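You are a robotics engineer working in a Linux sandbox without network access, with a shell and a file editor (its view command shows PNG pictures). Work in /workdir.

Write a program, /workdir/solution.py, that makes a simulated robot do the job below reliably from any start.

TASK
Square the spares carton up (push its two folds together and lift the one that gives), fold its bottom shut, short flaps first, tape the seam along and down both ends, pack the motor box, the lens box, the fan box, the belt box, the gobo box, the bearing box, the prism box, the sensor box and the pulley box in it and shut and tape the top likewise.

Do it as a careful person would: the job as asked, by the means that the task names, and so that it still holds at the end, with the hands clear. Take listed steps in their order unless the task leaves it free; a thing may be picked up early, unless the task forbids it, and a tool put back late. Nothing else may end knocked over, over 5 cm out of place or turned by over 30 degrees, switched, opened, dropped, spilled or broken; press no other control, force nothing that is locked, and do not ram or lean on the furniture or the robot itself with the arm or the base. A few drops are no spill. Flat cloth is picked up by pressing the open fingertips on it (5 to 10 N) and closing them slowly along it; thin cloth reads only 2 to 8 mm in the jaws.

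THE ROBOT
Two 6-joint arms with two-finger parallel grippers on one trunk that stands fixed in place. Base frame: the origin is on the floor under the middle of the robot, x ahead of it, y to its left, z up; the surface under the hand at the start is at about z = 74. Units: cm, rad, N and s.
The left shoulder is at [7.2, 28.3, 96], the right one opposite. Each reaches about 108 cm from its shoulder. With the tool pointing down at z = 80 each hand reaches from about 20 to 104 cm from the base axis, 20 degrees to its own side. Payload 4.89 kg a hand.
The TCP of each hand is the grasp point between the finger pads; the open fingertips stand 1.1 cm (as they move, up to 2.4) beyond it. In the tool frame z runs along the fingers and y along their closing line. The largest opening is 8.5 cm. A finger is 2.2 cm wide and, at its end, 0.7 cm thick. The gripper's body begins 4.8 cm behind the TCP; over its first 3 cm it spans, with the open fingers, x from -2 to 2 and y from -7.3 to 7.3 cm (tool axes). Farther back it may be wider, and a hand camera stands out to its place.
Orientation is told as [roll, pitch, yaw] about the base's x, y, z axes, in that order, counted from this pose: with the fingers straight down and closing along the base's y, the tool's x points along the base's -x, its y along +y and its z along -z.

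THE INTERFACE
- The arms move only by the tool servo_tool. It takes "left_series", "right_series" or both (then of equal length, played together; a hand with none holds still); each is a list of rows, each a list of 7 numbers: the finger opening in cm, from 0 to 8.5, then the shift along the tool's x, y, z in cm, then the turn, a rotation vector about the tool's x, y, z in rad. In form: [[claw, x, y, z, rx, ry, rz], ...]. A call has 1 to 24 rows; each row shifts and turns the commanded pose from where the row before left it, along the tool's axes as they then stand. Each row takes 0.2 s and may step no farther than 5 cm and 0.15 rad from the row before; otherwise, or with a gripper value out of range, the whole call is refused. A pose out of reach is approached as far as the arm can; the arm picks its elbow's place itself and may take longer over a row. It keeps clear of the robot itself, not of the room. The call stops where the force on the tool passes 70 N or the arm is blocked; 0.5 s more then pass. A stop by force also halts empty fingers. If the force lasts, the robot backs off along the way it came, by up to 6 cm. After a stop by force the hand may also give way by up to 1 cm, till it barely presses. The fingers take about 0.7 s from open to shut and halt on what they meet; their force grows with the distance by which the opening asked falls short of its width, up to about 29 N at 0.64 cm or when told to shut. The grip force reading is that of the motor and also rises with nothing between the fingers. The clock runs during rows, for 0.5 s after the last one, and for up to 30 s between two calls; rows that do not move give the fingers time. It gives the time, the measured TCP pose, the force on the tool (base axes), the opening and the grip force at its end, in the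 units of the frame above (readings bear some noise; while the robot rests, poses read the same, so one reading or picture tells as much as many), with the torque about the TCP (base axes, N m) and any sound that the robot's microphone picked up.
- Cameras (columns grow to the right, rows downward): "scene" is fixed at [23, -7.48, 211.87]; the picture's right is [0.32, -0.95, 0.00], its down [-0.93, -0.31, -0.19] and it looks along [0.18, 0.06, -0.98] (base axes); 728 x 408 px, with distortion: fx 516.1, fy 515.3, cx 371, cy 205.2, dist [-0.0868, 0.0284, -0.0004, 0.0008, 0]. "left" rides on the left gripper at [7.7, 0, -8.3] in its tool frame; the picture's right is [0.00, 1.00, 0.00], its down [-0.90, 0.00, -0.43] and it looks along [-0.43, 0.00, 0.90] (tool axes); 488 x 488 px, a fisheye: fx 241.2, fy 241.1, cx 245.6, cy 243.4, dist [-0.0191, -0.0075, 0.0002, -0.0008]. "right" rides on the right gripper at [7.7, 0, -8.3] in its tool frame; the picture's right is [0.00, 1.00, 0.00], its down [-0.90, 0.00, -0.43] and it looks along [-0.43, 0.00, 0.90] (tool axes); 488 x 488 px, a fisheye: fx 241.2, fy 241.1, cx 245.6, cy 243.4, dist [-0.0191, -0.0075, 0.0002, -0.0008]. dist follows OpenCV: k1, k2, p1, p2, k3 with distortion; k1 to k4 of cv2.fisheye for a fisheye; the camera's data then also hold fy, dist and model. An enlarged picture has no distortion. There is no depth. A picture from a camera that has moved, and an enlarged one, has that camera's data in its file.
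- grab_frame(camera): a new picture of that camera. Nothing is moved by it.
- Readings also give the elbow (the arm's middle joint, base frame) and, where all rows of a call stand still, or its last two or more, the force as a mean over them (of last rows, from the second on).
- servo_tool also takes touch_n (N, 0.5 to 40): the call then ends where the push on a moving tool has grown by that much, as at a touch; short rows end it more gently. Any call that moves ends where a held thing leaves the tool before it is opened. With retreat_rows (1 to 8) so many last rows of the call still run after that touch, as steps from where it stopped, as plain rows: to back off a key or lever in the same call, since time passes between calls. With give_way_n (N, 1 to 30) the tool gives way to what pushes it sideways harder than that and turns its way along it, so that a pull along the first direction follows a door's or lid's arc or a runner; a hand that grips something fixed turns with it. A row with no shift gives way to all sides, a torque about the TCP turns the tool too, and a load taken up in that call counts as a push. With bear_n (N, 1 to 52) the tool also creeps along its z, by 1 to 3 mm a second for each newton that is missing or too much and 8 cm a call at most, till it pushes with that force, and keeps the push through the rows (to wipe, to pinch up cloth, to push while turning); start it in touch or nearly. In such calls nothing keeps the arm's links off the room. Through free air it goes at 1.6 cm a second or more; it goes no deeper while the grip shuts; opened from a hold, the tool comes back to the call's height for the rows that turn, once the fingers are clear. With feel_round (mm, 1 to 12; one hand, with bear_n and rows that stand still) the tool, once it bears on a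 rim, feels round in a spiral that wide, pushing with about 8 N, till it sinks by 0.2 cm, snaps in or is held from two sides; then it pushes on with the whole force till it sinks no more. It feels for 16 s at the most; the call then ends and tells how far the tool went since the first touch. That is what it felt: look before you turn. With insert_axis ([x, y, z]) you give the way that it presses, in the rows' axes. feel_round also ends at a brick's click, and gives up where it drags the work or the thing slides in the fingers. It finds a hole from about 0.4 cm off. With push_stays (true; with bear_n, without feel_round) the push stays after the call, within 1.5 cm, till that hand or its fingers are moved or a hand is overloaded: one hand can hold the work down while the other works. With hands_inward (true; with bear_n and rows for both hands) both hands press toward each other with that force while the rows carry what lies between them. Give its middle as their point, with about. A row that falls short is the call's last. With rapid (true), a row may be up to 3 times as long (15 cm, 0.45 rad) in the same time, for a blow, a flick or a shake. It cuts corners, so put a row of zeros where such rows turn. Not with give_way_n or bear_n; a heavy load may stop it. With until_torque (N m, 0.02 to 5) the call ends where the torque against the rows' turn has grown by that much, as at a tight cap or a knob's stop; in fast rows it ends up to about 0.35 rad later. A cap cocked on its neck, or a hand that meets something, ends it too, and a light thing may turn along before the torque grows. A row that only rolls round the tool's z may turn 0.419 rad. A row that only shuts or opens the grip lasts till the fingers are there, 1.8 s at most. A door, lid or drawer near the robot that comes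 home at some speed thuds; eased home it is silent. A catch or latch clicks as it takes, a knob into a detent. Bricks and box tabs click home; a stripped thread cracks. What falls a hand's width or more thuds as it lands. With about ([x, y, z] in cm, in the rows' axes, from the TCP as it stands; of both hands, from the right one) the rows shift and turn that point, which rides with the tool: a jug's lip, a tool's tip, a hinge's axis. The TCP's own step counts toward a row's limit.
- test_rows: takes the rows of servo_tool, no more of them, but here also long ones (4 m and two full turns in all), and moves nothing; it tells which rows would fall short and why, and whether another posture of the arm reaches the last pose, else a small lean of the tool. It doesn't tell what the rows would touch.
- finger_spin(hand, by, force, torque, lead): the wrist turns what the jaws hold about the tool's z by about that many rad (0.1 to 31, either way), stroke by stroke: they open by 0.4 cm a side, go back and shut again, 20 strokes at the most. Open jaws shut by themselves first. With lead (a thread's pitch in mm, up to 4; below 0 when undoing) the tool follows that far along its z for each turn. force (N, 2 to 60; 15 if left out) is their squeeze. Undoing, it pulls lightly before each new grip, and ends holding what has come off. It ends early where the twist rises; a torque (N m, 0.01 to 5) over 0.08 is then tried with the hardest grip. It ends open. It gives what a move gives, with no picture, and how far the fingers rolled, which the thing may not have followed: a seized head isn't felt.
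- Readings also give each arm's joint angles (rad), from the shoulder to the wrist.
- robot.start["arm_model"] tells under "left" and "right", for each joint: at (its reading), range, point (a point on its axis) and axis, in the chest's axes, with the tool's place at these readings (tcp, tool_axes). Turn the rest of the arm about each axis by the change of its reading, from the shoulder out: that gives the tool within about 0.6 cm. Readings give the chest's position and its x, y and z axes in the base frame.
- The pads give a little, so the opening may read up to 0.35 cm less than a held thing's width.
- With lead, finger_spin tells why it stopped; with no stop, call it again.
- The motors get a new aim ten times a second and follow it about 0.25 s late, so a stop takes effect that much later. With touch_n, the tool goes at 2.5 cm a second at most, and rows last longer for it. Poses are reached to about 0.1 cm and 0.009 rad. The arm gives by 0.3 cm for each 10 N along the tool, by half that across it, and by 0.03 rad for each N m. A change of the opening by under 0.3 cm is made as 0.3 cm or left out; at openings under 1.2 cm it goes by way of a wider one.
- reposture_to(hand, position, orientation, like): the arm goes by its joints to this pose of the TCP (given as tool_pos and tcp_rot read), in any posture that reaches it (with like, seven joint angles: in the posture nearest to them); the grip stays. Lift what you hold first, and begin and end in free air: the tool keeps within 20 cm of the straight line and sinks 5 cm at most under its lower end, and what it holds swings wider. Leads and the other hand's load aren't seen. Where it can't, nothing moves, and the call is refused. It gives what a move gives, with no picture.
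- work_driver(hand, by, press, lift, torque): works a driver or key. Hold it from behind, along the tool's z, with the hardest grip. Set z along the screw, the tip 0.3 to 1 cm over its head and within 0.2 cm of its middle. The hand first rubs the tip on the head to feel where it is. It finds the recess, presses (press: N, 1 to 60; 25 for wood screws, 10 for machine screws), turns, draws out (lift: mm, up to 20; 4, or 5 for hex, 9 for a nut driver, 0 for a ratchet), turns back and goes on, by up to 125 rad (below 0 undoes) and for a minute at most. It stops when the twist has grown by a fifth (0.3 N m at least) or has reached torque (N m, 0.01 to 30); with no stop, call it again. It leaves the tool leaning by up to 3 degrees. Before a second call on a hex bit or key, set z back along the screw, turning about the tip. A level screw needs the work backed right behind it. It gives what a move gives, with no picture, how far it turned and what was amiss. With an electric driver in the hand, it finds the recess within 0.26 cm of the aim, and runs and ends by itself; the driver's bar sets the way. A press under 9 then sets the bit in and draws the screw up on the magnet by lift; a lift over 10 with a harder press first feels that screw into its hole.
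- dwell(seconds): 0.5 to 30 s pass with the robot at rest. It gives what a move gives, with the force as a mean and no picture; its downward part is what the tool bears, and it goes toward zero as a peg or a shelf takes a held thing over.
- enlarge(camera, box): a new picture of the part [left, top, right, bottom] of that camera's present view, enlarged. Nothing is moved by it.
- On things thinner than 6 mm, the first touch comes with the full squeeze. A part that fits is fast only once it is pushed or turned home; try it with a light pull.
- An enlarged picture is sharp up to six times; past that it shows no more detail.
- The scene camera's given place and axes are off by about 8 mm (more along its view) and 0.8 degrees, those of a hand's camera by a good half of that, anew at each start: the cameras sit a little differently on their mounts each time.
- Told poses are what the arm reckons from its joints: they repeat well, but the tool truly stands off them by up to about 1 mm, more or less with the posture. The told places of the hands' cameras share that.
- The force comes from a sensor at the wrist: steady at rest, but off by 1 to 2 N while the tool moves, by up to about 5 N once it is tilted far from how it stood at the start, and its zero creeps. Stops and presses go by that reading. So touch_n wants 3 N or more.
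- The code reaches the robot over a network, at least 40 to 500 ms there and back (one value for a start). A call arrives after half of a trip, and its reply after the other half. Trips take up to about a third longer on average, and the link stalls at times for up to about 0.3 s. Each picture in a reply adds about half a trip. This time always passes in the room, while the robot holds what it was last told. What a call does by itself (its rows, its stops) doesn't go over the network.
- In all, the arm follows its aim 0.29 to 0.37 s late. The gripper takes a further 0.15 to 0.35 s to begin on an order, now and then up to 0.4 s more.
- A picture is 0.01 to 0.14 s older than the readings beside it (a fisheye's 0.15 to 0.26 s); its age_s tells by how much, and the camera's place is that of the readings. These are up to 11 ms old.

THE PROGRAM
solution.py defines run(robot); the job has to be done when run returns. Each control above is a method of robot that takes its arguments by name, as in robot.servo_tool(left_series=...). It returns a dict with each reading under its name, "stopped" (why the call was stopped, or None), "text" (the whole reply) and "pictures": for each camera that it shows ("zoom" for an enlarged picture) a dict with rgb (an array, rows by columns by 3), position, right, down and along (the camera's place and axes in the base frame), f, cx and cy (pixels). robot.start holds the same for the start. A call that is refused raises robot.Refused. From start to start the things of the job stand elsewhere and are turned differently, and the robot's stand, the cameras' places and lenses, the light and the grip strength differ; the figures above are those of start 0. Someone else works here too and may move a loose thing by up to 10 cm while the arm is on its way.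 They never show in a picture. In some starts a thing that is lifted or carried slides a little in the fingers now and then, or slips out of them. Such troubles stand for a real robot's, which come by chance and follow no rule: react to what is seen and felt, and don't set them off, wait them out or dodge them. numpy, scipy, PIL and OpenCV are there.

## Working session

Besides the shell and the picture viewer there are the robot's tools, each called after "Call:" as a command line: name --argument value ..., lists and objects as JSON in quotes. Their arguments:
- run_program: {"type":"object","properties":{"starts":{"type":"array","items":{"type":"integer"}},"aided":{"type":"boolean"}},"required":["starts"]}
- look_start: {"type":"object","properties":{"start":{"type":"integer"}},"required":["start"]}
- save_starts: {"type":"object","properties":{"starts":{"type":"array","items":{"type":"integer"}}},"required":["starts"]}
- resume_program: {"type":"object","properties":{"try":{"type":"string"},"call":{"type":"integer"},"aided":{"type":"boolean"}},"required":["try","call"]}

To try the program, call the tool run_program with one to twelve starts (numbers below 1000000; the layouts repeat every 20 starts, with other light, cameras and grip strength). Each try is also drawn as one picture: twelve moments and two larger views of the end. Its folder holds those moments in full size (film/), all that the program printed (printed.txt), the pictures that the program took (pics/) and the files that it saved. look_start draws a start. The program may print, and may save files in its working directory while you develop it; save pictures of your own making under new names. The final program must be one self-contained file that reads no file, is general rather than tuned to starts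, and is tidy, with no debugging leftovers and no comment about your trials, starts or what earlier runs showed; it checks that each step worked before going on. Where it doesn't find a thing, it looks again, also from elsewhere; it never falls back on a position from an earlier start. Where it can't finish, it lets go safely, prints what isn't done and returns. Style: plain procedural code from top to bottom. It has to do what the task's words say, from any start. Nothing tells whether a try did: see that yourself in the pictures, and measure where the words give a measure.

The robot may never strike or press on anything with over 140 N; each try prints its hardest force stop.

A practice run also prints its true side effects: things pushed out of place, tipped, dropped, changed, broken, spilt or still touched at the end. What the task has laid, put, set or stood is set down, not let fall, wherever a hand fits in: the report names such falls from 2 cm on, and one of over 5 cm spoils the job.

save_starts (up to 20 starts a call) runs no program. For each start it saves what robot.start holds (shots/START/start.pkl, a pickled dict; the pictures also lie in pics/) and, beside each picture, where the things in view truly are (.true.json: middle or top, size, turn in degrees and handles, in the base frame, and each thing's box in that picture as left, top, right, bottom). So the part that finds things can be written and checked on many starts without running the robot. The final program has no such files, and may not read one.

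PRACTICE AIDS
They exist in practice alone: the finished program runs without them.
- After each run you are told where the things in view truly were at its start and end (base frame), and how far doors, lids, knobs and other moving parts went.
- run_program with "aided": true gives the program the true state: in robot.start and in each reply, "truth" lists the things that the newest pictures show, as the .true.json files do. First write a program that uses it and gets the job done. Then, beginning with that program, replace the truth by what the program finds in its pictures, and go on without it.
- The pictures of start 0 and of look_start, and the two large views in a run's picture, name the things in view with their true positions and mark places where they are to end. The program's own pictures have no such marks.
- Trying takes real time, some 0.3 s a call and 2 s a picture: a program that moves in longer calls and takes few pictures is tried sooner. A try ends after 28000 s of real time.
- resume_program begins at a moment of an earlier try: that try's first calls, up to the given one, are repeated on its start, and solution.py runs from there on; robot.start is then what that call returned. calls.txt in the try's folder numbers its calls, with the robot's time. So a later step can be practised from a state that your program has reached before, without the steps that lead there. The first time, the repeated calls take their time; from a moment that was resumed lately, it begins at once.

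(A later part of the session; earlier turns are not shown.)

```bash
cd /workdir/dev; cat p2.py
```

```text
# ---------------------------------------------------------------- cameras

LENS = vec(7.7, 0, -8.3)                 # a hand's camera in its tool frame
CLEAR_ROWS = 0.58                        # the share of a hand's picture above its fingers
LEFT_REACH = -32                         # how far to the right the left hand can fetch a box
MAP_MIDDLE, MAP_PER_CM = vec(55, -15), 3
MAP = np.stack(np.meshgrid(np.arange(-40, 40, 1 / MAP_PER_CM), np.arange(-65, 65, 1 / MAP_PER_CM), [0.0],
                           indexing='ij'), -1)[:, :, 0]


def corrected(picture, error):
    """The picture with its camera shifted and turned in the camera's own axes."""
    C = np.column_stack([picture['right'], picture['down'], picture['along']])
    turned = C @ Rotation.from_rotvec(np.radians(error[3:])).as_matrix()
    return dict(picture, position=picture['position'] + C @ error[:3],
                right=turned[:, 0], down=turned[:, 1], along=turned[:, 2])


def project(picture, points):
    d = np.asarray(points, float) - picture['position']
    x, y, z = d @ picture['right'], d @ picture['down'], d @ picture['along']
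    r = np.hypot(x, y) + 1e-9
    t = np.arctan2(r, z)
    s = t * np.polyval([*picture['dist'][::-1], 1], np.minimum(t * t, 1.5)) / r
    return np.stack([picture['cx'] + picture['f'] * x * s, picture['cy'] + picture['fy'] * y * s], -1)


def rays(picture, pixels):
    u, v = (pixels[..., 0] - picture['cx']) / picture['f'], (pixels[..., 1] - picture['cy']) / picture['fy']
    t = r = np.hypot(u, v) + 1e-9
    for _ in range(6):
        t = r / np.polyval([*picture['dist'][::-1], 1], t * t)
    local = np.stack([u / r * np.sin(t), v / r * np.sin(t), np.cos(t)], -1)
    return local @ np.array([picture['right'], picture['down'], picture['along']])


def in_view(picture, pixels):
    height, width = picture['rgb'].shape[:2]
    return ((np.hypot(pixels[..., 0] - width / 2, pixels[..., 1] - height / 2) < 0.47 * width)
            & (pixels[..., 1] < CLEAR_ROWS * height))


def sample(image, pixels):
    """The image's values at any array of pixel positions."""
    flat = pixels.reshape(-1, 2).astype(np.float32)
    padded = np.resize(flat, (-(-len(flat) // 1000), 1000, 2))
    values = cv2.remap(image, padded, None, cv2.INTER_LINEAR, borderMode=cv2.BORDER_REPLICATE)
    return values.reshape(-1, *image.shape[2:])[:len(flat)].reshape(*pixels.shape[:-1], *image.shape[2:])


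def level_grid(centre, half, per_cm):
    """Points of a level square; rows run along x and columns along y."""
    k = np.arange(-half * per_cm, half * per_cm + 1) / per_cm
    return centre + np.stack([*np.meshgrid(k, k, indexing='ij'), np.zeros((len(k), len(k)))], -1)


def mount_error(pictures, centre):
    """The camera's error on its mount, from marks that several views share."""
    grid = level_grid(centre, 32, 8)
    sift = cv2.SIFT_create(nfeatures=1200, contrastThreshold=0.012)
    marks = []
    for p in pictures:
        pixels = project(p, grid)
        grey = cv2.cvtColor(sample(p['rgb'], pixels), cv2.COLOR_RGB2GRAY)
        keys, codes = sift.detectAndCompute(grey, in_view(p, pixels).astype(np.uint8))
        at = sample(grid.astype(np.float32), np.array([k.pt for k in keys]) - 0.25)
        marks.append((at, project(p, at), codes))
    pairs = []
    for i in range(len(pictures)):
        for j in range(i):
            (a, pa, ca), (b, pb, cb) = marks[i], marks[j]
            near = np.linalg.norm(a[:, None] - b, axis=-1) < 7
            unlike = np.where(near, (ca ** 2).sum(1)[:, None] + (cb ** 2).sum(1) - 2 * ca @ cb.T, 1e6)
            best = unlike.argmin(1)
            two = np.sort(unlike, axis=1)[:, :2]
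            sure = (two[:, 0] < np.minimum(0.55 * two[:, 1], 6e4)) & (unlike.argmin(0)[best] == np.arange(len(a)))
            pairs.append((i, j, pa[sure], pb[best[sure]]))

    def misses(error):
        views = [corrected(p, error) for p in pictures]
        out = []
        for i, j, pa, pb in pairs:
            normal = np.cross(rays(views[i], pa), rays(views[j], pb))
            out.append(normal @ (views[i]['position'] - views[j]['position']) / np.linalg.norm(normal, axis=1))
        return np.concatenate(out)

    error = np.zeros(6)
    for scale in (0.5, 0.15, 0.06):
        error = least_squares(lambda e: np.r_[misses(e), np.repeat(0.04 * e, 12)], error,
                              loss='cauchy', f_scale=scale).x
    return error


def tones(rgb):
    """Log ratios red/green and blue/green, which shadows hardly change."""
    logs = np.log(np.asarray(rgb, np.float32) + 8)
    return logs[..., [0, 2]] - logs[..., 1:2]


def ramp(values, zero, one):
    return np.clip((values - zero) / (one - zero), 0, 1).astype(np.float32)


def prepared(picture, hand):
    """The picture with its true pose, evened out in brightness, and with maps of bare table, cardboard and red."""
    smooth = cv2.GaussianBlur(picture['rgb'].astype(np.float32), (0, 0), 0.6)
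    red, blue = np.moveaxis(tones(smooth), -1, 0)
    table_red, table_blue = S['tone'][hand]
    blue = blue - table_blue
    bare = ramp(red / table_red, 0.4, 0.7) * ramp(np.abs(blue), 0.17, 0.09)
    even = smooth * (160 / np.average(smooth[..., 1], weights=bare + 0.01))
    return dict(corrected(picture, S['mount'][hand]), smooth=smooth, even=even, bare=bare,
                card=ramp(red - blue, 0.6 * table_red + 0.05, 0.3), red=ramp(red + blue, 0.15, 0.55))


def photo(hand):
    if S['moved']:
        rest()
    return call('grab_frame', camera=hand)['pictures'][hand]


def view(hand):
    return prepared(photo(hand), hand)


def viewpoint(at, yaw, lean, distance):
    """The hand's pose that has its camera that far from a point and the point clear of the fingers."""
    R = leaning(-axes(yaw)[0], lean)
    return at - R[:, 2] * distance - R @ LENS, R


# ---------------------------------------------------------------- finding things

def placed(points, poses):
    """Points of a thing's own frame (z over the table) for each of its poses (x, y, yaw)."""
    poses = np.asarray(poses, float)[..., None, :]
    c, s = np.cos(np.radians(poses[..., 2])), np.sin(np.radians(poses[..., 2]))
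    x, y, z = np.asarray(points, float).T
    return np.stack([poses[..., 0] + c * x - s * y, poses[..., 1] + s * x + c * y, S['table'] + z + 0 * c], -1)


def own_frame(points, at):
    """The inverse of `placed`, for one pose."""
    return (points - above(at, 0)) @ rot(UP, at[2])


def distance_to(points, at, length, width):
    """The level distance from points to a rectangle."""
    return np.linalg.norm(np.maximum(np.abs(own_frame(points, at)[..., :2]) - (length / 2, width / 2), 0), axis=-1)


def contrasts(views, layer, outlines, poses, offset):
    """For each pose, the mean step of a map from just inside the outlines to just outside."""
    total, count = 0, 0
    for v, (points, normals) in zip(views, outlines):
        inner, outer = (project(v, placed(points + side * offset * normals, poses)) for side in (-1, 1))
        contrast = sample(v[layer], inner) - sample(v[layer], outer)
        if contrast.ndim == 3:
            contrast = np.tanh(np.linalg.norm(contrast, axis=-1) / 60)
        seen = in_view(v, inner) & in_view(v, outer)
        total, count = total + (contrast * seen).sum(1), count + seen.sum(1)
    return total / np.maximum(count, max(0.6 * count.max(), 1))


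def fit(views, layer, outlines, guess, reach, swing, coarsest=2.0):
    """The pose whose outlines best part a map's inside from its outside, and that contrast.

    Each view has an outline of points and outward normals in the thing's own frame."""
    radius = max(np.linalg.norm(points[:, :2], axis=1).max() for points, _ in outlines)
    step, best = min(coarsest, reach / 3), np.array(guess, float)
    while step > 0.035:
        turn = min(np.degrees(step / radius), swing / 2)
        moves = np.arange(-round(reach / step), round(reach / step) + 1) * step
        turns = np.arange(-round(swing / turn), round(swing / turn) + 1) * turn
        poses = best + np.stack(np.meshgrid(moves, moves, turns), -1).reshape(-1, 3)
        best = poses[contrasts(views, layer, outlines, poses, max(0.75 * step, 0.2)).argmax()]
        reach, swing, step = 1.5 * step, 1.5 * turn, step / 2
    return best, float(contrasts(views, layer, outlines, best[None], np.clip(radius / 20, 0.3, 0.7))[0])


def edge(a, b, normal, count):
    t = np.linspace(0.08, 0.92, count)[:, None]
    return vec(*a) * (1 - t) + vec(*b) * t, np.tile(unit(normal), (count, 1))


def joined(edges):
    return tuple(np.concatenate(part) for part in zip(*edges))


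def rectangle(length, width, z, count=6):
    x, y = length / 2, width / 2
    return joined([edge((s * x, -y, z), (s * x, y, z), (s, 0, 0), count) for s in (-1, 1)]
                  + [edge((-x, s * y, z), (x, s * y, z), (0, s, 0), count) for s in (-1, 1)])


def silhouette(v, at, corners, count=7):
    """The outline of a block's eight corners (indexed [x][y][z]) as a view shows it."""
    eye, middle = own_frame(v['position'], at), corners.mean((0, 1, 2))
    edges = []
    for axis in range(3):
        for a, b in np.moveaxis(corners, axis, 2).reshape(4, 2, 3):
            normal = unit(np.cross(b - a, a - eye))
            normal *= np.sign(normal @ (a - middle))
            if ((corners - a) @ normal).max() < 1e-3:
                edges.append(edge(a, b, normal, count))
    return joined(edges)


def block(length, width, low, high):
    return np.array([[[(x, y, z) for z in (low, high)] for y in (-width / 2, width / 2)]
                     for x in (-length / 2, length / 2)])


def centred(views, corners, at):
    """A cardboard block's pose, corrected so that its outline misses evenly all round."""
    misses = []
    for v in views:
        points, normals = silhouette(v, at, corners, 12)
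        crossings = points + np.linspace(-1.2, 1.2, 25)[:, None, None] * normals
        pixels = project(v, placed(crossings.reshape(-1, 3), at)).reshape(25, -1, 2)
        values = sample(v['card'], pixels)
        sharp = in_view(v, pixels).all(0) & (values[0] > 0.8) & (values[-1] < 0.2)
        misses.append(np.column_stack([normals[:, :2], np.radians(np.cross(points, normals)[:, 2]),
                                       np.ones(len(points)), (values.mean(0) - 0.5) * 2.5])[sharp])
    misses = np.concatenate(misses)
    x, y, turn, _ = least_squares(lambda e: np.r_[misses[:, :4] @ e - misses[:, 4], 0.1 * e], np.zeros(4),
                                  loss='soft_l1', f_scale=0.2).x
    return at + rot(UP, at[2]) @ vec(x, y, turn)


def fit_block(views, corners, guess, reach, swing):
    """The pose of a cardboard block of the given corners, and how well it fits."""
    for span, turn in ((reach, swing), (1.2, 4)):
        guess, score = fit(views, 'card', [silhouette(v, guess, corners) for v in views], guess, span, turn)
    return centred(views, corners, centred(views, corners, guess)), score


def find_flat(views, guess, reach, swing):
    """The flat carton's middle, headed toward the end where its long wall lies on top."""
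    at, _ = fit(views[:2], 'card', [rectangle(FLAT_LENGTH, TUBE, 0.8)] * 2, guess, reach, swing)
    corners = block(FLAT_LENGTH, TUBE, 0.0, 1.0)
    at, score = fit(views, 'card', [silhouette(v, at, corners) for v in views], at, 1.2, 4)
    if score < 0.4:
        return None
    darkness = []
    for side in (-1, 1):
        slots = np.array([(side * 3.5 + dx, y, 1.0) for y in (-11, -9, -7, 7, 9, 11) for dx in np.linspace(-1, 1, 17)])
        pixels = [project(v, placed(slots, at)).reshape(6, 17, 2) for v in views]
        lines = np.concatenate([sample(v['smooth'], p)[..., 0][in_view(v, p).all(1)] for v, p in zip(views, pixels)])
        darkness.append(np.mean(1 - lines.min(1) / lines.max(1)))
    return vec(at[0], at[1], wrap(at[2] + 180 * np.argmax(darkness)))


def find_gun(views, guess, reach, swing):
    """The pose of the tape gun as it lies on its side, from its red hub and handle."""
    round_it = np.array([axes(a)[0] for a in range(0, 360, 24)])
    hub = (HUB + 3.7 * round_it, round_it)
    handle = [edge((-15, -1.6 + 1.2 * s, 3.4), (-3, -1.6 + 1.2 * s, 3.4), (0, s, 0), 8) for s in (-1, 1)]
    at, _ = fit(views[:2], 'red', [joined([hub] + handle)] * 2, guess, reach, swing, 1.3)
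    corners = block(12.8, 2.1, 1.4, 4.4) + (-8.7, -1.6, 0)
    outlines = []
    for v in views:
        points, normals = silhouette(v, at, corners, 8)
        outlines.append(joined([hub, (points[points[:, 0] < -3], normals[points[:, 0] < -3])]))
    at, score = fit(views, 'red', outlines, at, 1.2, 6)
    return at if min(score, contrasts(views, 'red', [hub] * len(views), at[None], 0.7)[0]) > 0.35 else None


def shown(views, layer, points):
    """For each point, the share of the views with no cardboard in the way that show a colour there."""
    hits, count = 0, 0
    for v in views:
        pixels = project(v, points)
        hit = sample(v[layer], pixels)
        clear = in_view(v, pixels) * np.maximum(1 - sample(v['card'], pixels), hit)
        hits, count = hits + clear * hit, count + clear
    ground = S['table'] + S['top'] * (distance_to(points, S['carton'], *OUTER) == 0)
    return hits / np.maximum(count, 3) * (points[..., 2] > ground - 0.5)


def find_fallen_gun(views):
    """However the gun has fallen: its handle's middle, and its heading, pitch and roll."""
    cells = (above(MAP_MIDDLE, 0) + MAP[::3, ::3, None] + np.arange(1, 25)[:, None] * UP).reshape(-1, 3)
    red = cells[shown(views, 'red', cells) > 0.65]
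    if len(red) < 50:
        return None
    parts = (('red', 1, [(x, y, z) for x in np.linspace(-6.2, 6.2, 7) for y in (-0.8, 0.8) for z in (-1.2, 1.2)]),
             ('card', 1, [(12.8, 2.45, z) + 4.9 * axes(a)[0] for a in range(0, 360, 30) for z in (-2, 2)]),
             ('card', 0.5, [(22.85, -3.45, z) for z in range(-2, 3)]))
    chance = np.random.default_rng(0)
    a, b = chance.choice(red, (2, 3000))
    x, y, z = (b - a).T
    yaw, pitch = np.degrees([np.arctan2(y, x), np.arctan2(-z, np.hypot(x, y))])
    fits = []
    for rolled in (0, 90, 180, -90):
        poses = np.column_stack([(a + b) / 2, yaw, pitch, np.full(len(a), rolled)])
        for spread in np.geomspace(1.5, 0.1, 10):
            frames = Rotation.from_euler('ZYX', poses[:, 3:], degrees=True).inv().as_matrix()
            scores = sum(weight * shown(views, layer, poses[:, None, :3] + points @ frames).mean(1)
                         for layer, weight, points in parts)
            best = poses[np.argsort(-scores)[:12]]
            poses = np.repeat(best, 40, axis=0) + chance.normal(size=(480, 6)) * spread * (1, 1, 1, 6, 6, 0)
        fits.append((scores.max(), best[0]))
    score, best = max(fits, key=lambda f: f[0])
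    return (best[:3], *best[3:]) if score > 1.6 else None


def handle_in_jaws():
    """How far behind and above the TCP the held gun's handle runs, from its width row by row; its end comes first.

    None if hardly any of it stands out behind the jaws."""
    v, R = view('right'), pose('right')[1]
    labels = cv2.connectedComponents((v['red'] > 0.5).astype(np.uint8))[1]
    counts = np.bincount(labels[80:260, 220:270].ravel(), minlength=2)[1:]
    handle = labels == counts.argmax() + 1
    lines = (handle.sum(1) > 40).argmax() + np.arange(15, 120)
    lines = lines[lines < 295]
    if counts.max() < 300 or len(lines) < 20:
        return None
    sides = []
    for border, out in ((handle[lines].argmax(1), -1), (handle.shape[1] - handle[lines, ::-1].argmax(1), 1)):
        columns = border[:, None] - 0.5 + out * np.arange(-3.5, 7)
        profile = sample(v['smooth'], np.stack(np.broadcast_arrays(columns, lines[:, None]), -1))
        weights = np.linalg.norm(np.diff(profile, axis=1), axis=-1) ** 4 + 1e-6
        rim = np.average(columns[:, 1:] - out / 2, axis=1, weights=weights)
        ray = rays(v, np.column_stack([rim, lines - 15 * (lines == lines[0])])) @ R
        sides.append(ray / ray[:, 2:])
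    depths = 2.2 / np.maximum(sides[1][:, 1] - sides[0][:, 1], 0.05)
    depths[0] = np.median(depths[1:16])
    points = LENS + (sides[0] + sides[1]) / 2 * depths[:, None]
    return points[:, 0], -points[:, 2]


def table_map(views):
    """For each cell of the map, whether some view shows bare table there, and how many views hold it."""
    cells = above(MAP_MIDDLE, 0.8) + MAP
    bare, seen = np.zeros((2, *MAP.shape[:2]), int)
    for v in views:
        pixels, d = project(v, cells), cells - v['position']
        good = in_view(v, pixels) & (np.hypot(d[..., 0], d[..., 1]) < -1.5 * d[..., 2])
        bare += good & (sample(v['bare'], pixels) > 0.6)
        seen += good
    return bare > 0.2 * seen, seen


def room(mask):
    """The distance in cm from each cell to the edge of a mask."""
    return cv2.distanceTransform(mask.astype(np.uint8), cv2.DIST_L2, 5) / MAP_PER_CM


def room_at(mask, points):
    return sample(room(mask), ((points[:, :2] - MAP_MIDDLE - MAP[0, 0, :2]) * MAP_PER_CM)[:, ::-1])


def under(at, length, width):
    """The map's cells under a rectangle."""
    local = np.abs(own_frame(above(MAP_MIDDLE, 0) + MAP, at))
    return (local[..., 0] < length / 2) & (local[..., 1] < width / 2)


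def colour_at(views, points):
    """The mean colour of the points in the views that have the least glare there."""
    colours = np.array([np.median(sample(v['smooth'], p), axis=0)
                        for v in views for p in [project(v, points)] if in_view(v, p).all()])
    if not len(colours):
        return None
    return colours[np.argsort(colours.min(1))[:(len(colours) + 1) // 2]].mean(0)


def colour_gap(colour, name):
    """How far a colour is from a box's, under some light and glare."""
    light, glare = np.meshgrid(np.geomspace(0.5, 2, 15), np.linspace(0, 0.15, 7))
    linear = (vec(*BOXES[name][1]) / 255) ** 2.2
    tried = 255 * np.minimum(light[..., None] * (linear + glare[..., None]), 1) ** (1 / 2.2)
    return float((np.linalg.norm(tried - colour, axis=-1) + 80 * glare + 12 * np.abs(np.log(light))).min())


def is_box(views, name, at, size):
    """Whether the colour of the face there is like the named box's."""
    colour = colour_at(views, level_grid(above(at, size[2]), 1.2, 2.5).reshape(-1, 3))
    return colour is not None and colour_gap(colour, name) < min(colour_gap(colour, n) for n in BOXES) + 30


def find_boxes(views, names, hidden):
    """Where the named boxes stand on the table, outside the hidden cells: name -> (pose, size)."""
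    bare, seen = table_map(views)
    taken = ~bare & ~hidden
    depth = room(taken)
    wide = room(depth < 4.2) < 5.5
    depth[wide | (seen < 1) | (MAP_MIDDLE[1] + MAP[..., 1] < LEFT_REACH)] = 0
    spots = []
    while depth.max() > 1.1 and len(spots) < 20:
        cell = np.unravel_index(depth.argmax(), depth.shape)
        centre, radius = above(MAP_MIDDLE, 2.4) + MAP[cell], depth[cell]
        depth[np.linalg.norm(MAP - MAP[cell], axis=-1) < radius + 1.4] = 0
        colour = colour_at(views, level_grid(centre, 1.2, 2.5).reshape(-1, 3))
        if colour is not None:
            spots.append((centre, radius, colour))
    if not spots:
        return {}
    cost = np.array([[colour_gap(colour, n) + 25 * abs(radius - 0.15 - min(BOXES[n][0][:2]) / 2)
                      for _, radius, colour in spots] for n in names])
    found = {}
    for i, j in zip(*linear_sum_assignment(np.minimum(cost, 110))):
        steepest = sorted(views, key=lambda v: unit(spots[j][0] - v['position'])[2])
        close = [v for v in steepest if in_view(v, project(v, spots[j][0]))][:3]
        box = fit_box(close, names[i], spots[j][0], 1.0, 0.35)
        if cost[i, j] < 110 and box:
            found[names[i]] = box
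    return found


def fit_box(views, name, near, reach, contrast=0.5):
    """A box's pose and its size as it stands, if the edges of its upper face show with that contrast."""
    w, d, h = BOXES[name][0]
    fits = [(*fit(views, 'even', [rectangle(*size)] * len(views),
                  vec(near[0], near[1], 0), reach, 45 if size[0] == size[1] else 90, 0.4), size)
            for size in sorted({(w, d, h), (w, h, d), (d, h, w)})]
    at, score, size = max(fits, key=lambda f: f[1] + 0.08 * (f[2] == (w, d, h)))
    return (at, size) if score > contrast else None
```

```bash
cd /workdir/dev; cat p3.py
```

```text
# ---------------------------------------------------------------- looking round

SHOULDERS = {'left': vec(7.2, 28.3, 96), 'right': vec(7.2, -28.3, 96)}
HALVES = {'left': vec(52, 14), 'right': vec(52, -42)}
SURVEY = ((0, -10, 48), (-80, -28, 37), (-80, 22, 37), (0, 25, 33), (0, -12, 30), (80, 22, 37), (80, -28, 37))
SEARCH = ((0, -10, 48), (-80, 22, 42), (0, 22, 42), (80, 22, 42))


def raise_hands(height, hands=HANDS):
    """Straight up, to at least that height over the table; at the end of their reach the hands also draw in."""
    for inward in (0, 4, 8):
        goals = {}
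        for h in hands:
            p, R = S['aim'][h]
            goals[h] = above(p + inward * unit(SHOULDERS[h] - p), max(height, p[2] - S['table'])), R
        if not move(**goals):
            return
    raise Trouble('the hands could not be raised')


def stand_by(hand):
    """Takes a hand up and out to its own side."""
    raise_hands(30, [hand])
    go(**{hand: (above(vec(48, 24 if hand == 'left' else -54), 30), DOWN)})


def tour(stops, targets):
    """Each hand's pictures of its target from several sides."""
    raise_hands(32, targets)
    pictures = {h: [] for h in targets}
    for stop in stops:
        move(**{h: viewpoint(above(p, 0), *stop) for h, p in targets.items()})
        for h in targets:
            pictures[h].append(photo(h))
    return pictures


def feel_table(views):
    """Touches the table in the widest bare place."""
    cells = above(MAP_MIDDLE, 0) + MAP
    score = room(table_map(views)[0]) * (np.abs(cells[..., :2] - (50, 14)) < (12, 18)).all(-1)
    spot = cells[np.unravel_index(score.argmax(), score.shape)]
    go(left=[(above(spot, 25), DOWN, 0), (above(spot, 7), DOWN)])
    legs = ((3.6, 0.3), (1.4, 0.1), (-1, 0.1))
    if not any(move(left=(above(spot, z), DOWN), step=step, touch_n=4) for z, step in legs):
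        raise Trouble('the table was not felt')
    S['table'] = pose('left')[0][2] - tip_reach(0)
    raise_hands(20, ['left'])


def survey():
    """Calibrates the hands' cameras, feels the table and finds the things on it."""
    pictures = tour(SURVEY, HALVES)
    for h, middle in HALVES.items():
        S['mount'][h] = mount_error(pictures[h], above(middle, 1))
        outer = level_grid(above(middle + (0, 8 if h == 'left' else -20), 0), 16, 1)
        first = pictures[h][0]
        S['tone'][h] = np.median(tones(sample(first['rgb'], project(first, outer))), axis=(0, 1))
    views = [prepared(pictures[h][i], h) for i in range(len(SURVEY)) for h in HANDS]
    feel_table(views)
    S['carton'] = find_flat(views, vec(50, -20, -60), 24, 90)
    if S['carton'] is None:
        look_at_flat(vec(50, -20, -60), 24, 90)
    S['gun'] = find_gun(views[1::2], vec(54, -55, 0), 20, 60)
    if S['gun'] is None:
        S['gun'] = look_at_gun(vec(54, -55, 0), 20, 60)
    if S['gun'] is None:
        raise Trouble('the tape gun was not found')
    hidden = under(S['carton'], FLAT_LENGTH + 1, TUBE + 1)
    S['boxes'] = find_boxes(views, list(BOXES), hidden)
    S['floor'] = table_map(views)[0] | hidden
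    if len(S['boxes']) < len(BOXES):
        search_boxes(list(BOXES), hidden)
    for at, size in S['boxes'].values():
        S['floor'] |= under(at, size[0] + 3, size[1] + 3)


def search_boxes(names, hidden):
    """Looks over the table again for the named boxes."""
    for middle in (HALVES['left'], vec(45, 24), vec(56, 4)):
        views = [prepared(p, 'left') for p in tour(SEARCH, {'left': middle})['left']]
        found = find_boxes(views, names, hidden)
        S['boxes'].update(found)
        if len(found) == len(names):
            break
    return found


def pair_of_views(middle, attempt, hands=HANDS):
    """Two views of a point, which differ with the attempt: one by each hand, or both by the right one."""
    raise_hands(32, hands)
    lean, distance, swing = ((30, 40, 0), (35, 46, 25), (25, 50, -25))[attempt]
    if hands == HANDS:
        move(left=viewpoint(middle, swing - 80, lean, distance), right=viewpoint(middle, swing + 80, lean, distance))
        return [view(h) for h in HANDS]
    views = []
    for yaw in (125, 70):
        move(right=viewpoint(middle, yaw + swing / 2, lean + 5, distance))
        views.append(view('right'))
    return views


def look_at_flat(guess, reach=12, swing=40):
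    for attempt in range(3):
        at = find_flat(pair_of_views(above(guess, 0), attempt), guess, reach, swing)
        if at is not None:
            S['carton'] = at
            return at
    raise Trouble('the flat carton was not found')


def look_at_carton(shapes, hands=HANDS):
    """Finds the carton near where it was and tells which of the shapes fits it best."""
    for attempt in range(3):
        views = pair_of_views(above(S['carton'], shapes[0][..., 2].max() / 2), attempt, hands)
        fits = [fit_block(views, corners, S['carton'], 12, 30) for corners in shapes]
        best = int(np.argmax([score for _, score in fits]))
        if fits[best][1] > 0.5:
            S['carton'] = fits[best][0]
            return best
    raise Trouble('the carton was not found as it should stand')


def look_at_gun(guess, reach=12, swing=40):
    raise_hands(26, ['right'])
    for distance in (34, 44, 52):
        views = []
        for yaw, lean in ((70, 15), (0, 0)):
            move(right=viewpoint(above(guess, 3) - 4 * axes(guess[2])[0], guess[2] + yaw, lean, distance))
            views.append(view('right'))
        at = find_gun(views, guess, reach, swing)
        if at is not None:
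            return at
    return None


# ---------------------------------------------------------------- handling the boxes

SEAM, ROLLING = -55, -87                 # the carton's heading while it is worked on, and while it is rolled over


def tilted(yaw, tilt):
    return leaning(-axes(yaw)[0], tilt)


def holding(base, yaw, tilt, width):
    """The hand's pose on a box whose underside's middle is at `base`."""
    R = tilted(yaw, tilt)
    return base + UP * (0.5 + 1.1 * abs(R[2, 0])) - R[:, 2] * (tip_reach(width) - 0.5) + UP * 0.5, R


def grasps(name, carton, tilt, heading=SEAM):
    """The ways to take a box, best first: heading, width between the jaws, opening.

    A good way has room for the fingers, keeps the camera and the wrist over bare table and has not failed just now."""
    at, size = S['boxes'][name]
    others = [(a, *s[:2]) for n, (a, s) in S['boxes'].items() if n != name] + [carton]
    ways = []
    for quarter in range(4):
        yaw, width = SEAM + wrap(at[2] + 90 * quarter - SEAM), size[1 - quarter % 2]
        tips = placed([(x, y * (width / 2 + 0.5), 0) for x in (-1.3, 0, 1.3) for y in (-1, 1)], (at[0], at[1], yaw))
        clear = min([distance_to(tips, *o).min() for o in others] + [9])
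        hand = above(at, 2) + vec(LENS, (0, 0, -20)) @ tilted(yaw, tilt).T
        cost = (8 * max(2 - clear, 0) + 0.6 * max(6 - room_at(S['floor'], hand).min(), 0)
                + (wrap(yaw - heading) / 90) ** 2 + 2 * sum(abs(wrap(yaw - missed)) < 45 for missed in S['missed']))
        ways.append((cost, yaw, width, width + np.clip(2 * (clear - 0.7), 1.0, 2.6)))
    return [way[1:] for way in sorted(ways) if abs(way[1] - SEAM) < 140]


def look_at_box(name):
    """Updates a box's pose from right above it; False if it is not there."""
    at, size = S['boxes'][name]
    for yaw, lean in ((SEAM, 0), (0, 15)):
        move(left=viewpoint(above(at, size[2]), yaw, lean, 29))
        views = [view('left')]
        box = fit_box(views, name, at, 1.6)
        box = box and fit_box(views, name, box[0], 1.6)
        if box and is_box(views, name, *box):
            S['boxes'][name] = box
            return True
    return False


def locate(name, hidden):
    """Looks for a box where it was, and then all over the table."""
    if name in S['boxes'] and look_at_box(name):
        return True
    return name in search_boxes([n for n in BOXES if n not in S['packed']], hidden) and look_at_box(name)


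def pick(name, tilt, ways):
    """Takes a box off the table with the left hand; returns its heading and its width in the jaws, or None."""
    for yaw, width, opening in ways:
        p, R = holding(above(S['boxes'][name][0], 0), yaw, tilt, width)
        if not move(left=[(p + UP * 19, R, opening), (p + UP * 4.5, R)]):
            if not move(left=(p, R), step=0.5, touch_n=6):
                grip('left', 0)
                if abs(gap('left') - width) < 0.6 and not move(left=shifted('left', UP * 4.6), step=1.5):
                    S['missed'] = []
                    return yaw, width
            S['missed'].append(yaw)
            let_go(width)
            return None
        raise_hands(24, ['left'])
    return None


def lower(base, yaw, tilt, width, floor=0.0):
    """Lowers the held box till it stands, at `base` or deeper; returns the height of its underside."""
    p, R = holding(base, yaw, tilt, width)
    depth = base[2] - S['table'] - floor
    for z, step, touch in ((0.6, 0.5, 6), (-1.2, 0.1, 3), (-1.3 - depth, 0.25, 4)):
        if move(left=(p + UP * z, R), step=step, touch_n=touch):
            break
    return floor + depth + pose('left')[0][2] - p[2]


def let_go(width):
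    grip('left', width + 1.3)
    go(left=shifted('left', UP * 4.5), step=1.5)
    raise_hands(24, ['left'])


def move_box(name, busy, carton, tilt=0, heading=SEAM):
    """Sets a box down at a free place on the left, outside the busy cells."""
    held = pick(name, tilt, grasps(name, carton, tilt, heading))
    if not held:
        return
    (yaw, width), (at, size) = held, S['boxes'][name]
    cells = above(MAP_MIDDLE, 0) + MAP
    handy = (np.abs(cells[..., :2] - (52, 22)) < (17, 18)).all(-1)
    free = S['floor'].copy()
    for other, (a, s) in S['boxes'].items():
        free &= ~under(a, *s[:2]) | (other == name)
    fits = np.minimum(room(free), 6.0) * handy * (room(~busy) > 3.6)
    spot = cells[np.unravel_index((fits - 0.01 * np.linalg.norm(cells - above(at, 0), axis=-1)).argmax(), fits.shape)]
    if tilt:
        raise_hands(24, ['left'])
        move(left=holding(spot + UP * 21, SEAM, tilt, width))
    move(left=holding(spot + UP * 4.6, SEAM, tilt, width), step=3)
    if gap('left') > width - 1:
        lower(spot, SEAM, tilt, width)
        S['boxes'][name] = (vec(spot[0], spot[1], at[2] + SEAM - yaw), size)
    let_go(width)


def clear_space(busy):
    """Moves the boxes that stand in the busy cells out of the way."""
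    flat = (S['carton'], FLAT_LENGTH + 1, TUBE + 1)
    for _ in range(2 * len(BOXES)):
        inside = [n for n, (at, size) in S['boxes'].items() if (under(at, *size[:2]) & busy).any()]
        if not inside:
            return
        name = max(inside, key=lambda n: S['boxes'][n][0][1])
        if locate(name, under(*flat)):
            move_box(name, busy, flat)
    raise Trouble('the boxes could not be moved out of the way')


# ---------------------------------------------------------------- squaring and turning the carton

def distance_to_gun(points):
    local = own_frame(points, S['gun'])
    parts = [distance_to(points, (*placed([middle], S['gun'])[0, :2], S['gun'][2]), *size)
             for middle, size in (((-8.7, -1.6, 0), (13.4, 2.4)), ((11.5, -3.5, 0), (8, 5.6)))]
    return np.min(parts + [np.linalg.norm(local[..., :2] - HUB[:2], axis=-1) - 5.6], axis=0)


def squeeze(along):
    """The force with which the hands press toward each other."""
    return (force('right') - force('left')) @ along / 2


def close_in(poses, half, along, newtons):
    """Brings the hands together till they squeeze with that force; returns half their distance."""
    idle = squeeze(along)
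    for _ in range(6):
        move(**poses(half), step=0.35)
        excess = squeeze(along) - idle - newtons
        if abs(excess) < 2.5:
            return half
        half += np.clip(excess / 32, -0.35, 0.35)
    return None


def slide_flat(goal):
    """Takes the flat carton by two opposite edges and slides it toward a pose."""
    at = S['carton']
    turn = wrap(goal[2] - at[2])
    quarter = min(range(4), key=lambda k: abs(wrap(at[2] + 90 * k + 90 + np.clip(turn / 2, -15, 15))))
    heading = wrap(at[2] + 90 * quarter)
    turn = np.clip(heading + turn, -138, -50) - heading
    wide = (FLAT_LENGTH, TUBE)[quarter % 2] / 2 + 2.1

    def fingers(middle, turned, half, height, offset):
        along, across = axes(heading + turned)
        p = above(middle, height + tip_reach(0)) + across * offset
        return {'left': (p - along * half, down(heading + turned), 0),
                'right': (p + along * half, down(heading + turned + 180), 0)}

    offsets = sorted(range(-10, 11),
                     key=lambda o: 0.1 * abs(o) - min(distance_to_gun(fingers(at, 0, wide, 0, o)['right'][0]), 4))
    offset = next((o for o in offsets if in_reach(*[fingers(at, 0, wide, z, o) for z in (14, -0.5)])), None)
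    if offset is None:
        raise Trouble('the flat carton lies out of reach')
    go(**fingers(at, 0, wide, 14, offset))
    go(**fingers(at, 0, wide, 6, offset))
    if not move(**fingers(at, 0, wide, 0.42, offset), step=0.5, touch_n=5):
        half = close_in(lambda h: fingers(at, 0, h, 0.42, offset), wide - 1.1, axes(heading)[0], 8)
        if half:
            swivel = goal - (min(abs(turn) / 4, 5), 0, 0)
            stops = [fingers(swivel, turn * t, half, 0.42, offset) for t in np.linspace(0, 1, 9)]
            stops += [fingers(goal, turn, h, 0.42, offset) for h in (half, wide)]
            if not move(**{h: [stop[h] for stop in stops] for h in HANDS}, step=1.2, turn=0.06):
                at = vec(goal[0], goal[1], at[2] + turn)
    look_at_flat(at, 16)


def make_room():
    """Brings the flat carton to where both hands can work it, with nothing near."""
    goal = vec(50, -14.5, -82)
    while distance_to_gun(above(goal, 0) - (3, 0, 0)) < 25.5:
        goal[1] += 0.5
    S['bench'] = goal - (0, 0.5, 0)
    stand_by('right')
    clear_space(MAP_MIDDLE[1] + MAP[..., 1] < goal[1] + 25.5)
    look_at_flat(S['carton'])
    for _ in range(6):
        if np.linalg.norm((S['carton'] - goal)[:2]) < 2.5 and abs(wrap(S['carton'][2] - goal[2])) < 5:
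            return
        slide_flat(goal)
    raise Trouble('the flat carton could not be brought to the middle')


def push_folds(newtons, height):
    """Pushes the flat carton's folds together, lifts the right one and leads it well past square.

    The right hand's outer fingertip pushes at that height; its inner one later caps the fold."""
    yaw = S['carton'][2]
    along, across = axes(yaw)
    origin = above(S['carton'], 0) - along * (FLAT_LENGTH / 2 + 1)
    straddling = rot(across, 10) @ down(yaw + 90)

    def stop(s, z, tilt=0):
        R = rot(across, -tilt)
        return origin + along * s + UP * z + R @ (2.4 * UP - 1.1 * along), R @ down(yaw), 0

    def pusher(s, z):
        return origin + along * s + UP * z + straddling @ vec(0, 4.25, -1.1), straddling, 8.5

    def raised(deg):
        c, s = np.cos(np.radians(deg)), np.sin(np.radians(deg))
        z = WIDTH * s + np.interp(deg, [20, 40, 90, 105, 115], [height - 0.52, -0.28, -0.28, -0.48, -0.78])
        x = np.interp(deg, [40, 80], [WIDTH * c + CARD * s, ((z - CARD) * c + CARD) / s])
        x -= np.interp(deg, [10, 20, 40, 90, 110], [yielded, 0.55 * yielded, 0.8, 0.4, 0.3])
        tilt, low = (np.interp(deg, [40, 70, 90, 110], values) for values in ([0, 15, 30, 48], [0.15, 0.75, 2.2, 5.0]))
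        wall = np.interp(deg, [40, 70], [-CARD * s, ((low - CARD) * c - CARD) / s])
        return stop(wall, low, tilt), pusher(LENGTH + x, z)

    def lift(*angles):
        left, right = zip(*map(raised, angles))
        return move(left=list(left), right=list(right), step=0.5, turn=0.06)

    start = FLAT_LENGTH + 2.4
    go(left=[stop(0, z) for z in (14, 2)], right=[pusher(start, z) for z in (14, 2)])
    if move(left=stop(0, 0.15), right=pusher(start, height), step=0.3, touch_n=6):
        return
    if not move(right=pusher(FLAT_LENGTH - 2, height), step=0.25, touch_n=10):
        return
    for _ in range(5):
        missing = newtons - force('right') @ along
        if missing > 3:
            move(right=shifted('right', -along * min(1.2, missing / 17)), step=0.4)
    yielded = (pusher(FLAT_LENGTH, height)[0] - S['aim']['right'][0]) @ along
    if yielded > 4.5 or lift(5, 10) or lift(15, 20, 30) or force('right') @ along > 27:
        move(right=[pusher(FLAT_LENGTH - 0.5, 2), pusher(start, 1)], step=0.5)
        return
    lift(*range(40, 111, 10))
    go(left=[shifted('left', -along * 3 + UP * 2), shifted('left', -along * 12 + UP * 12)])
    move(right=[raised(deg)[1] for deg in (*range(115, 131, 5), 134, *range(130, 64, -5))], step=0.9)
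    go(right=shifted('right', along * 2 + UP * 6))


def lying(deg):
    """The corners of the tube on its side, with its short walls raised by an angle."""
    corners = block(LENGTH + 2 * CARD, TUBE, 0, (WIDTH + 2 * CARD) * np.sin(np.radians(deg)))
    corners[..., 0] += WIDTH / 2 * np.cos(np.radians(deg)) * vec(-1, 1)
    return corners


def square_up():
    for newtons, height in ((42, 0.6), (50, 0.75), (55, 0.45), (55, 0.6)):
        push_folds(newtons, height)
        if look_at_carton([lying(deg) for deg in (70, 82, 58, 40, 20, 4)]) < 3:
            return
    raise Trouble('the carton could not be squared up')


def clamping(middle, yaw, half, spin):
    """Both hands' poses with their fingertips on the carton's end walls."""
    along = axes(yaw)[0]
    poses = {}
    for hand, out in zip(HANDS, (-along, along)):
        R = rot(along, spin) @ leaning(out, 45)
        poses[hand] = (middle + out * half + R @ vec(1.1, 0, -2.0), R, 6.0)
    return poses


def turn_carton(stance, new_height, heading):
    """Clamps the carton by its end walls and stands it on the bench place at a heading.

    Where the height of the walls' middle is to change, it is rolled a quarter turn away from the robot.
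    Returns the numbers of quarter turns that it may have made."""
    corners, height, offset = stance
    yaw, spin, wide = S['carton'][2], 45 * (new_height != height), corners[..., 0].max() + 2.3
    middle = above(S['carton'], height) + axes(yaw)[1] * offset
    go(**clamping(above(middle, 27), yaw, wide, spin))
    half, rolled = None, [0]
    if not move(**clamping(middle, yaw, wide, spin), step=2):
        half = close_in(lambda h: clamping(middle, yaw, h, spin), 10.9, axes(yaw)[0], 14)
    if half:
        high = 16.5 if spin else height + 1
        states = [(middle, yaw, half, spin), (above(middle, high), yaw, half, spin),
                  (above(S['bench'], high), heading, half, -spin),
                  (above(S['bench'], new_height + 1), heading, half, -spin)]
        poses = [clamping(*[a + (b - a) * t for a, b in zip(start, end)])
                 for start, end in zip(states, states[1:]) for t in (0.25, 0.5, 0.75, 1)]
        stopped = move(**{h: [p[h] for p in poses] for h in HANDS}, step=1.5, turn=0.08)
        if spin:
            rolled = [1] if not stopped and squeeze(axes(heading)[0]) > 6 else [0, 1]
        middle, yaw, spin = above(S['bench'], new_height - 1), heading, -spin
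        move(**clamping(middle, yaw, half, spin), step=0.15, touch_n=4)
        S['carton'] = vec(middle[0], middle[1], yaw)
    middle[2] += S['aim']['left'][0][2] - clamping(middle, yaw, wide, spin)['left'][0][2]
    move(**clamping(middle, yaw, wide, spin), step=0.6)
    go(**clamping(above(middle, 27), yaw, wide, spin))
    go(**clamping(above(middle, 32), yaw, wide, 0))
    return rolled


def stand_carton(*stances):
    """Rolls the carton from the first of some stances through to the last and heads it for the work."""
    now = 0
    for _ in range(3 * len(stances) + 1):
        last = now == len(stances) - 1
        heading = SEAM if last else ROLLING
        astray = np.linalg.norm((S['carton'] - S['bench'])[:2]) - stances[now][2]
        ready = abs(S['carton'][2] - heading) < (4 if last else 12) and astray < (2 if last else 9.5)
        if ready and last:
            return
        rolled = turn_carton(stances[now], stances[now + ready][1], heading)
        now += rolled[look_at_carton([stances[now + k][0] for k in rolled])]
    raise Trouble('the carton could not be turned')
```

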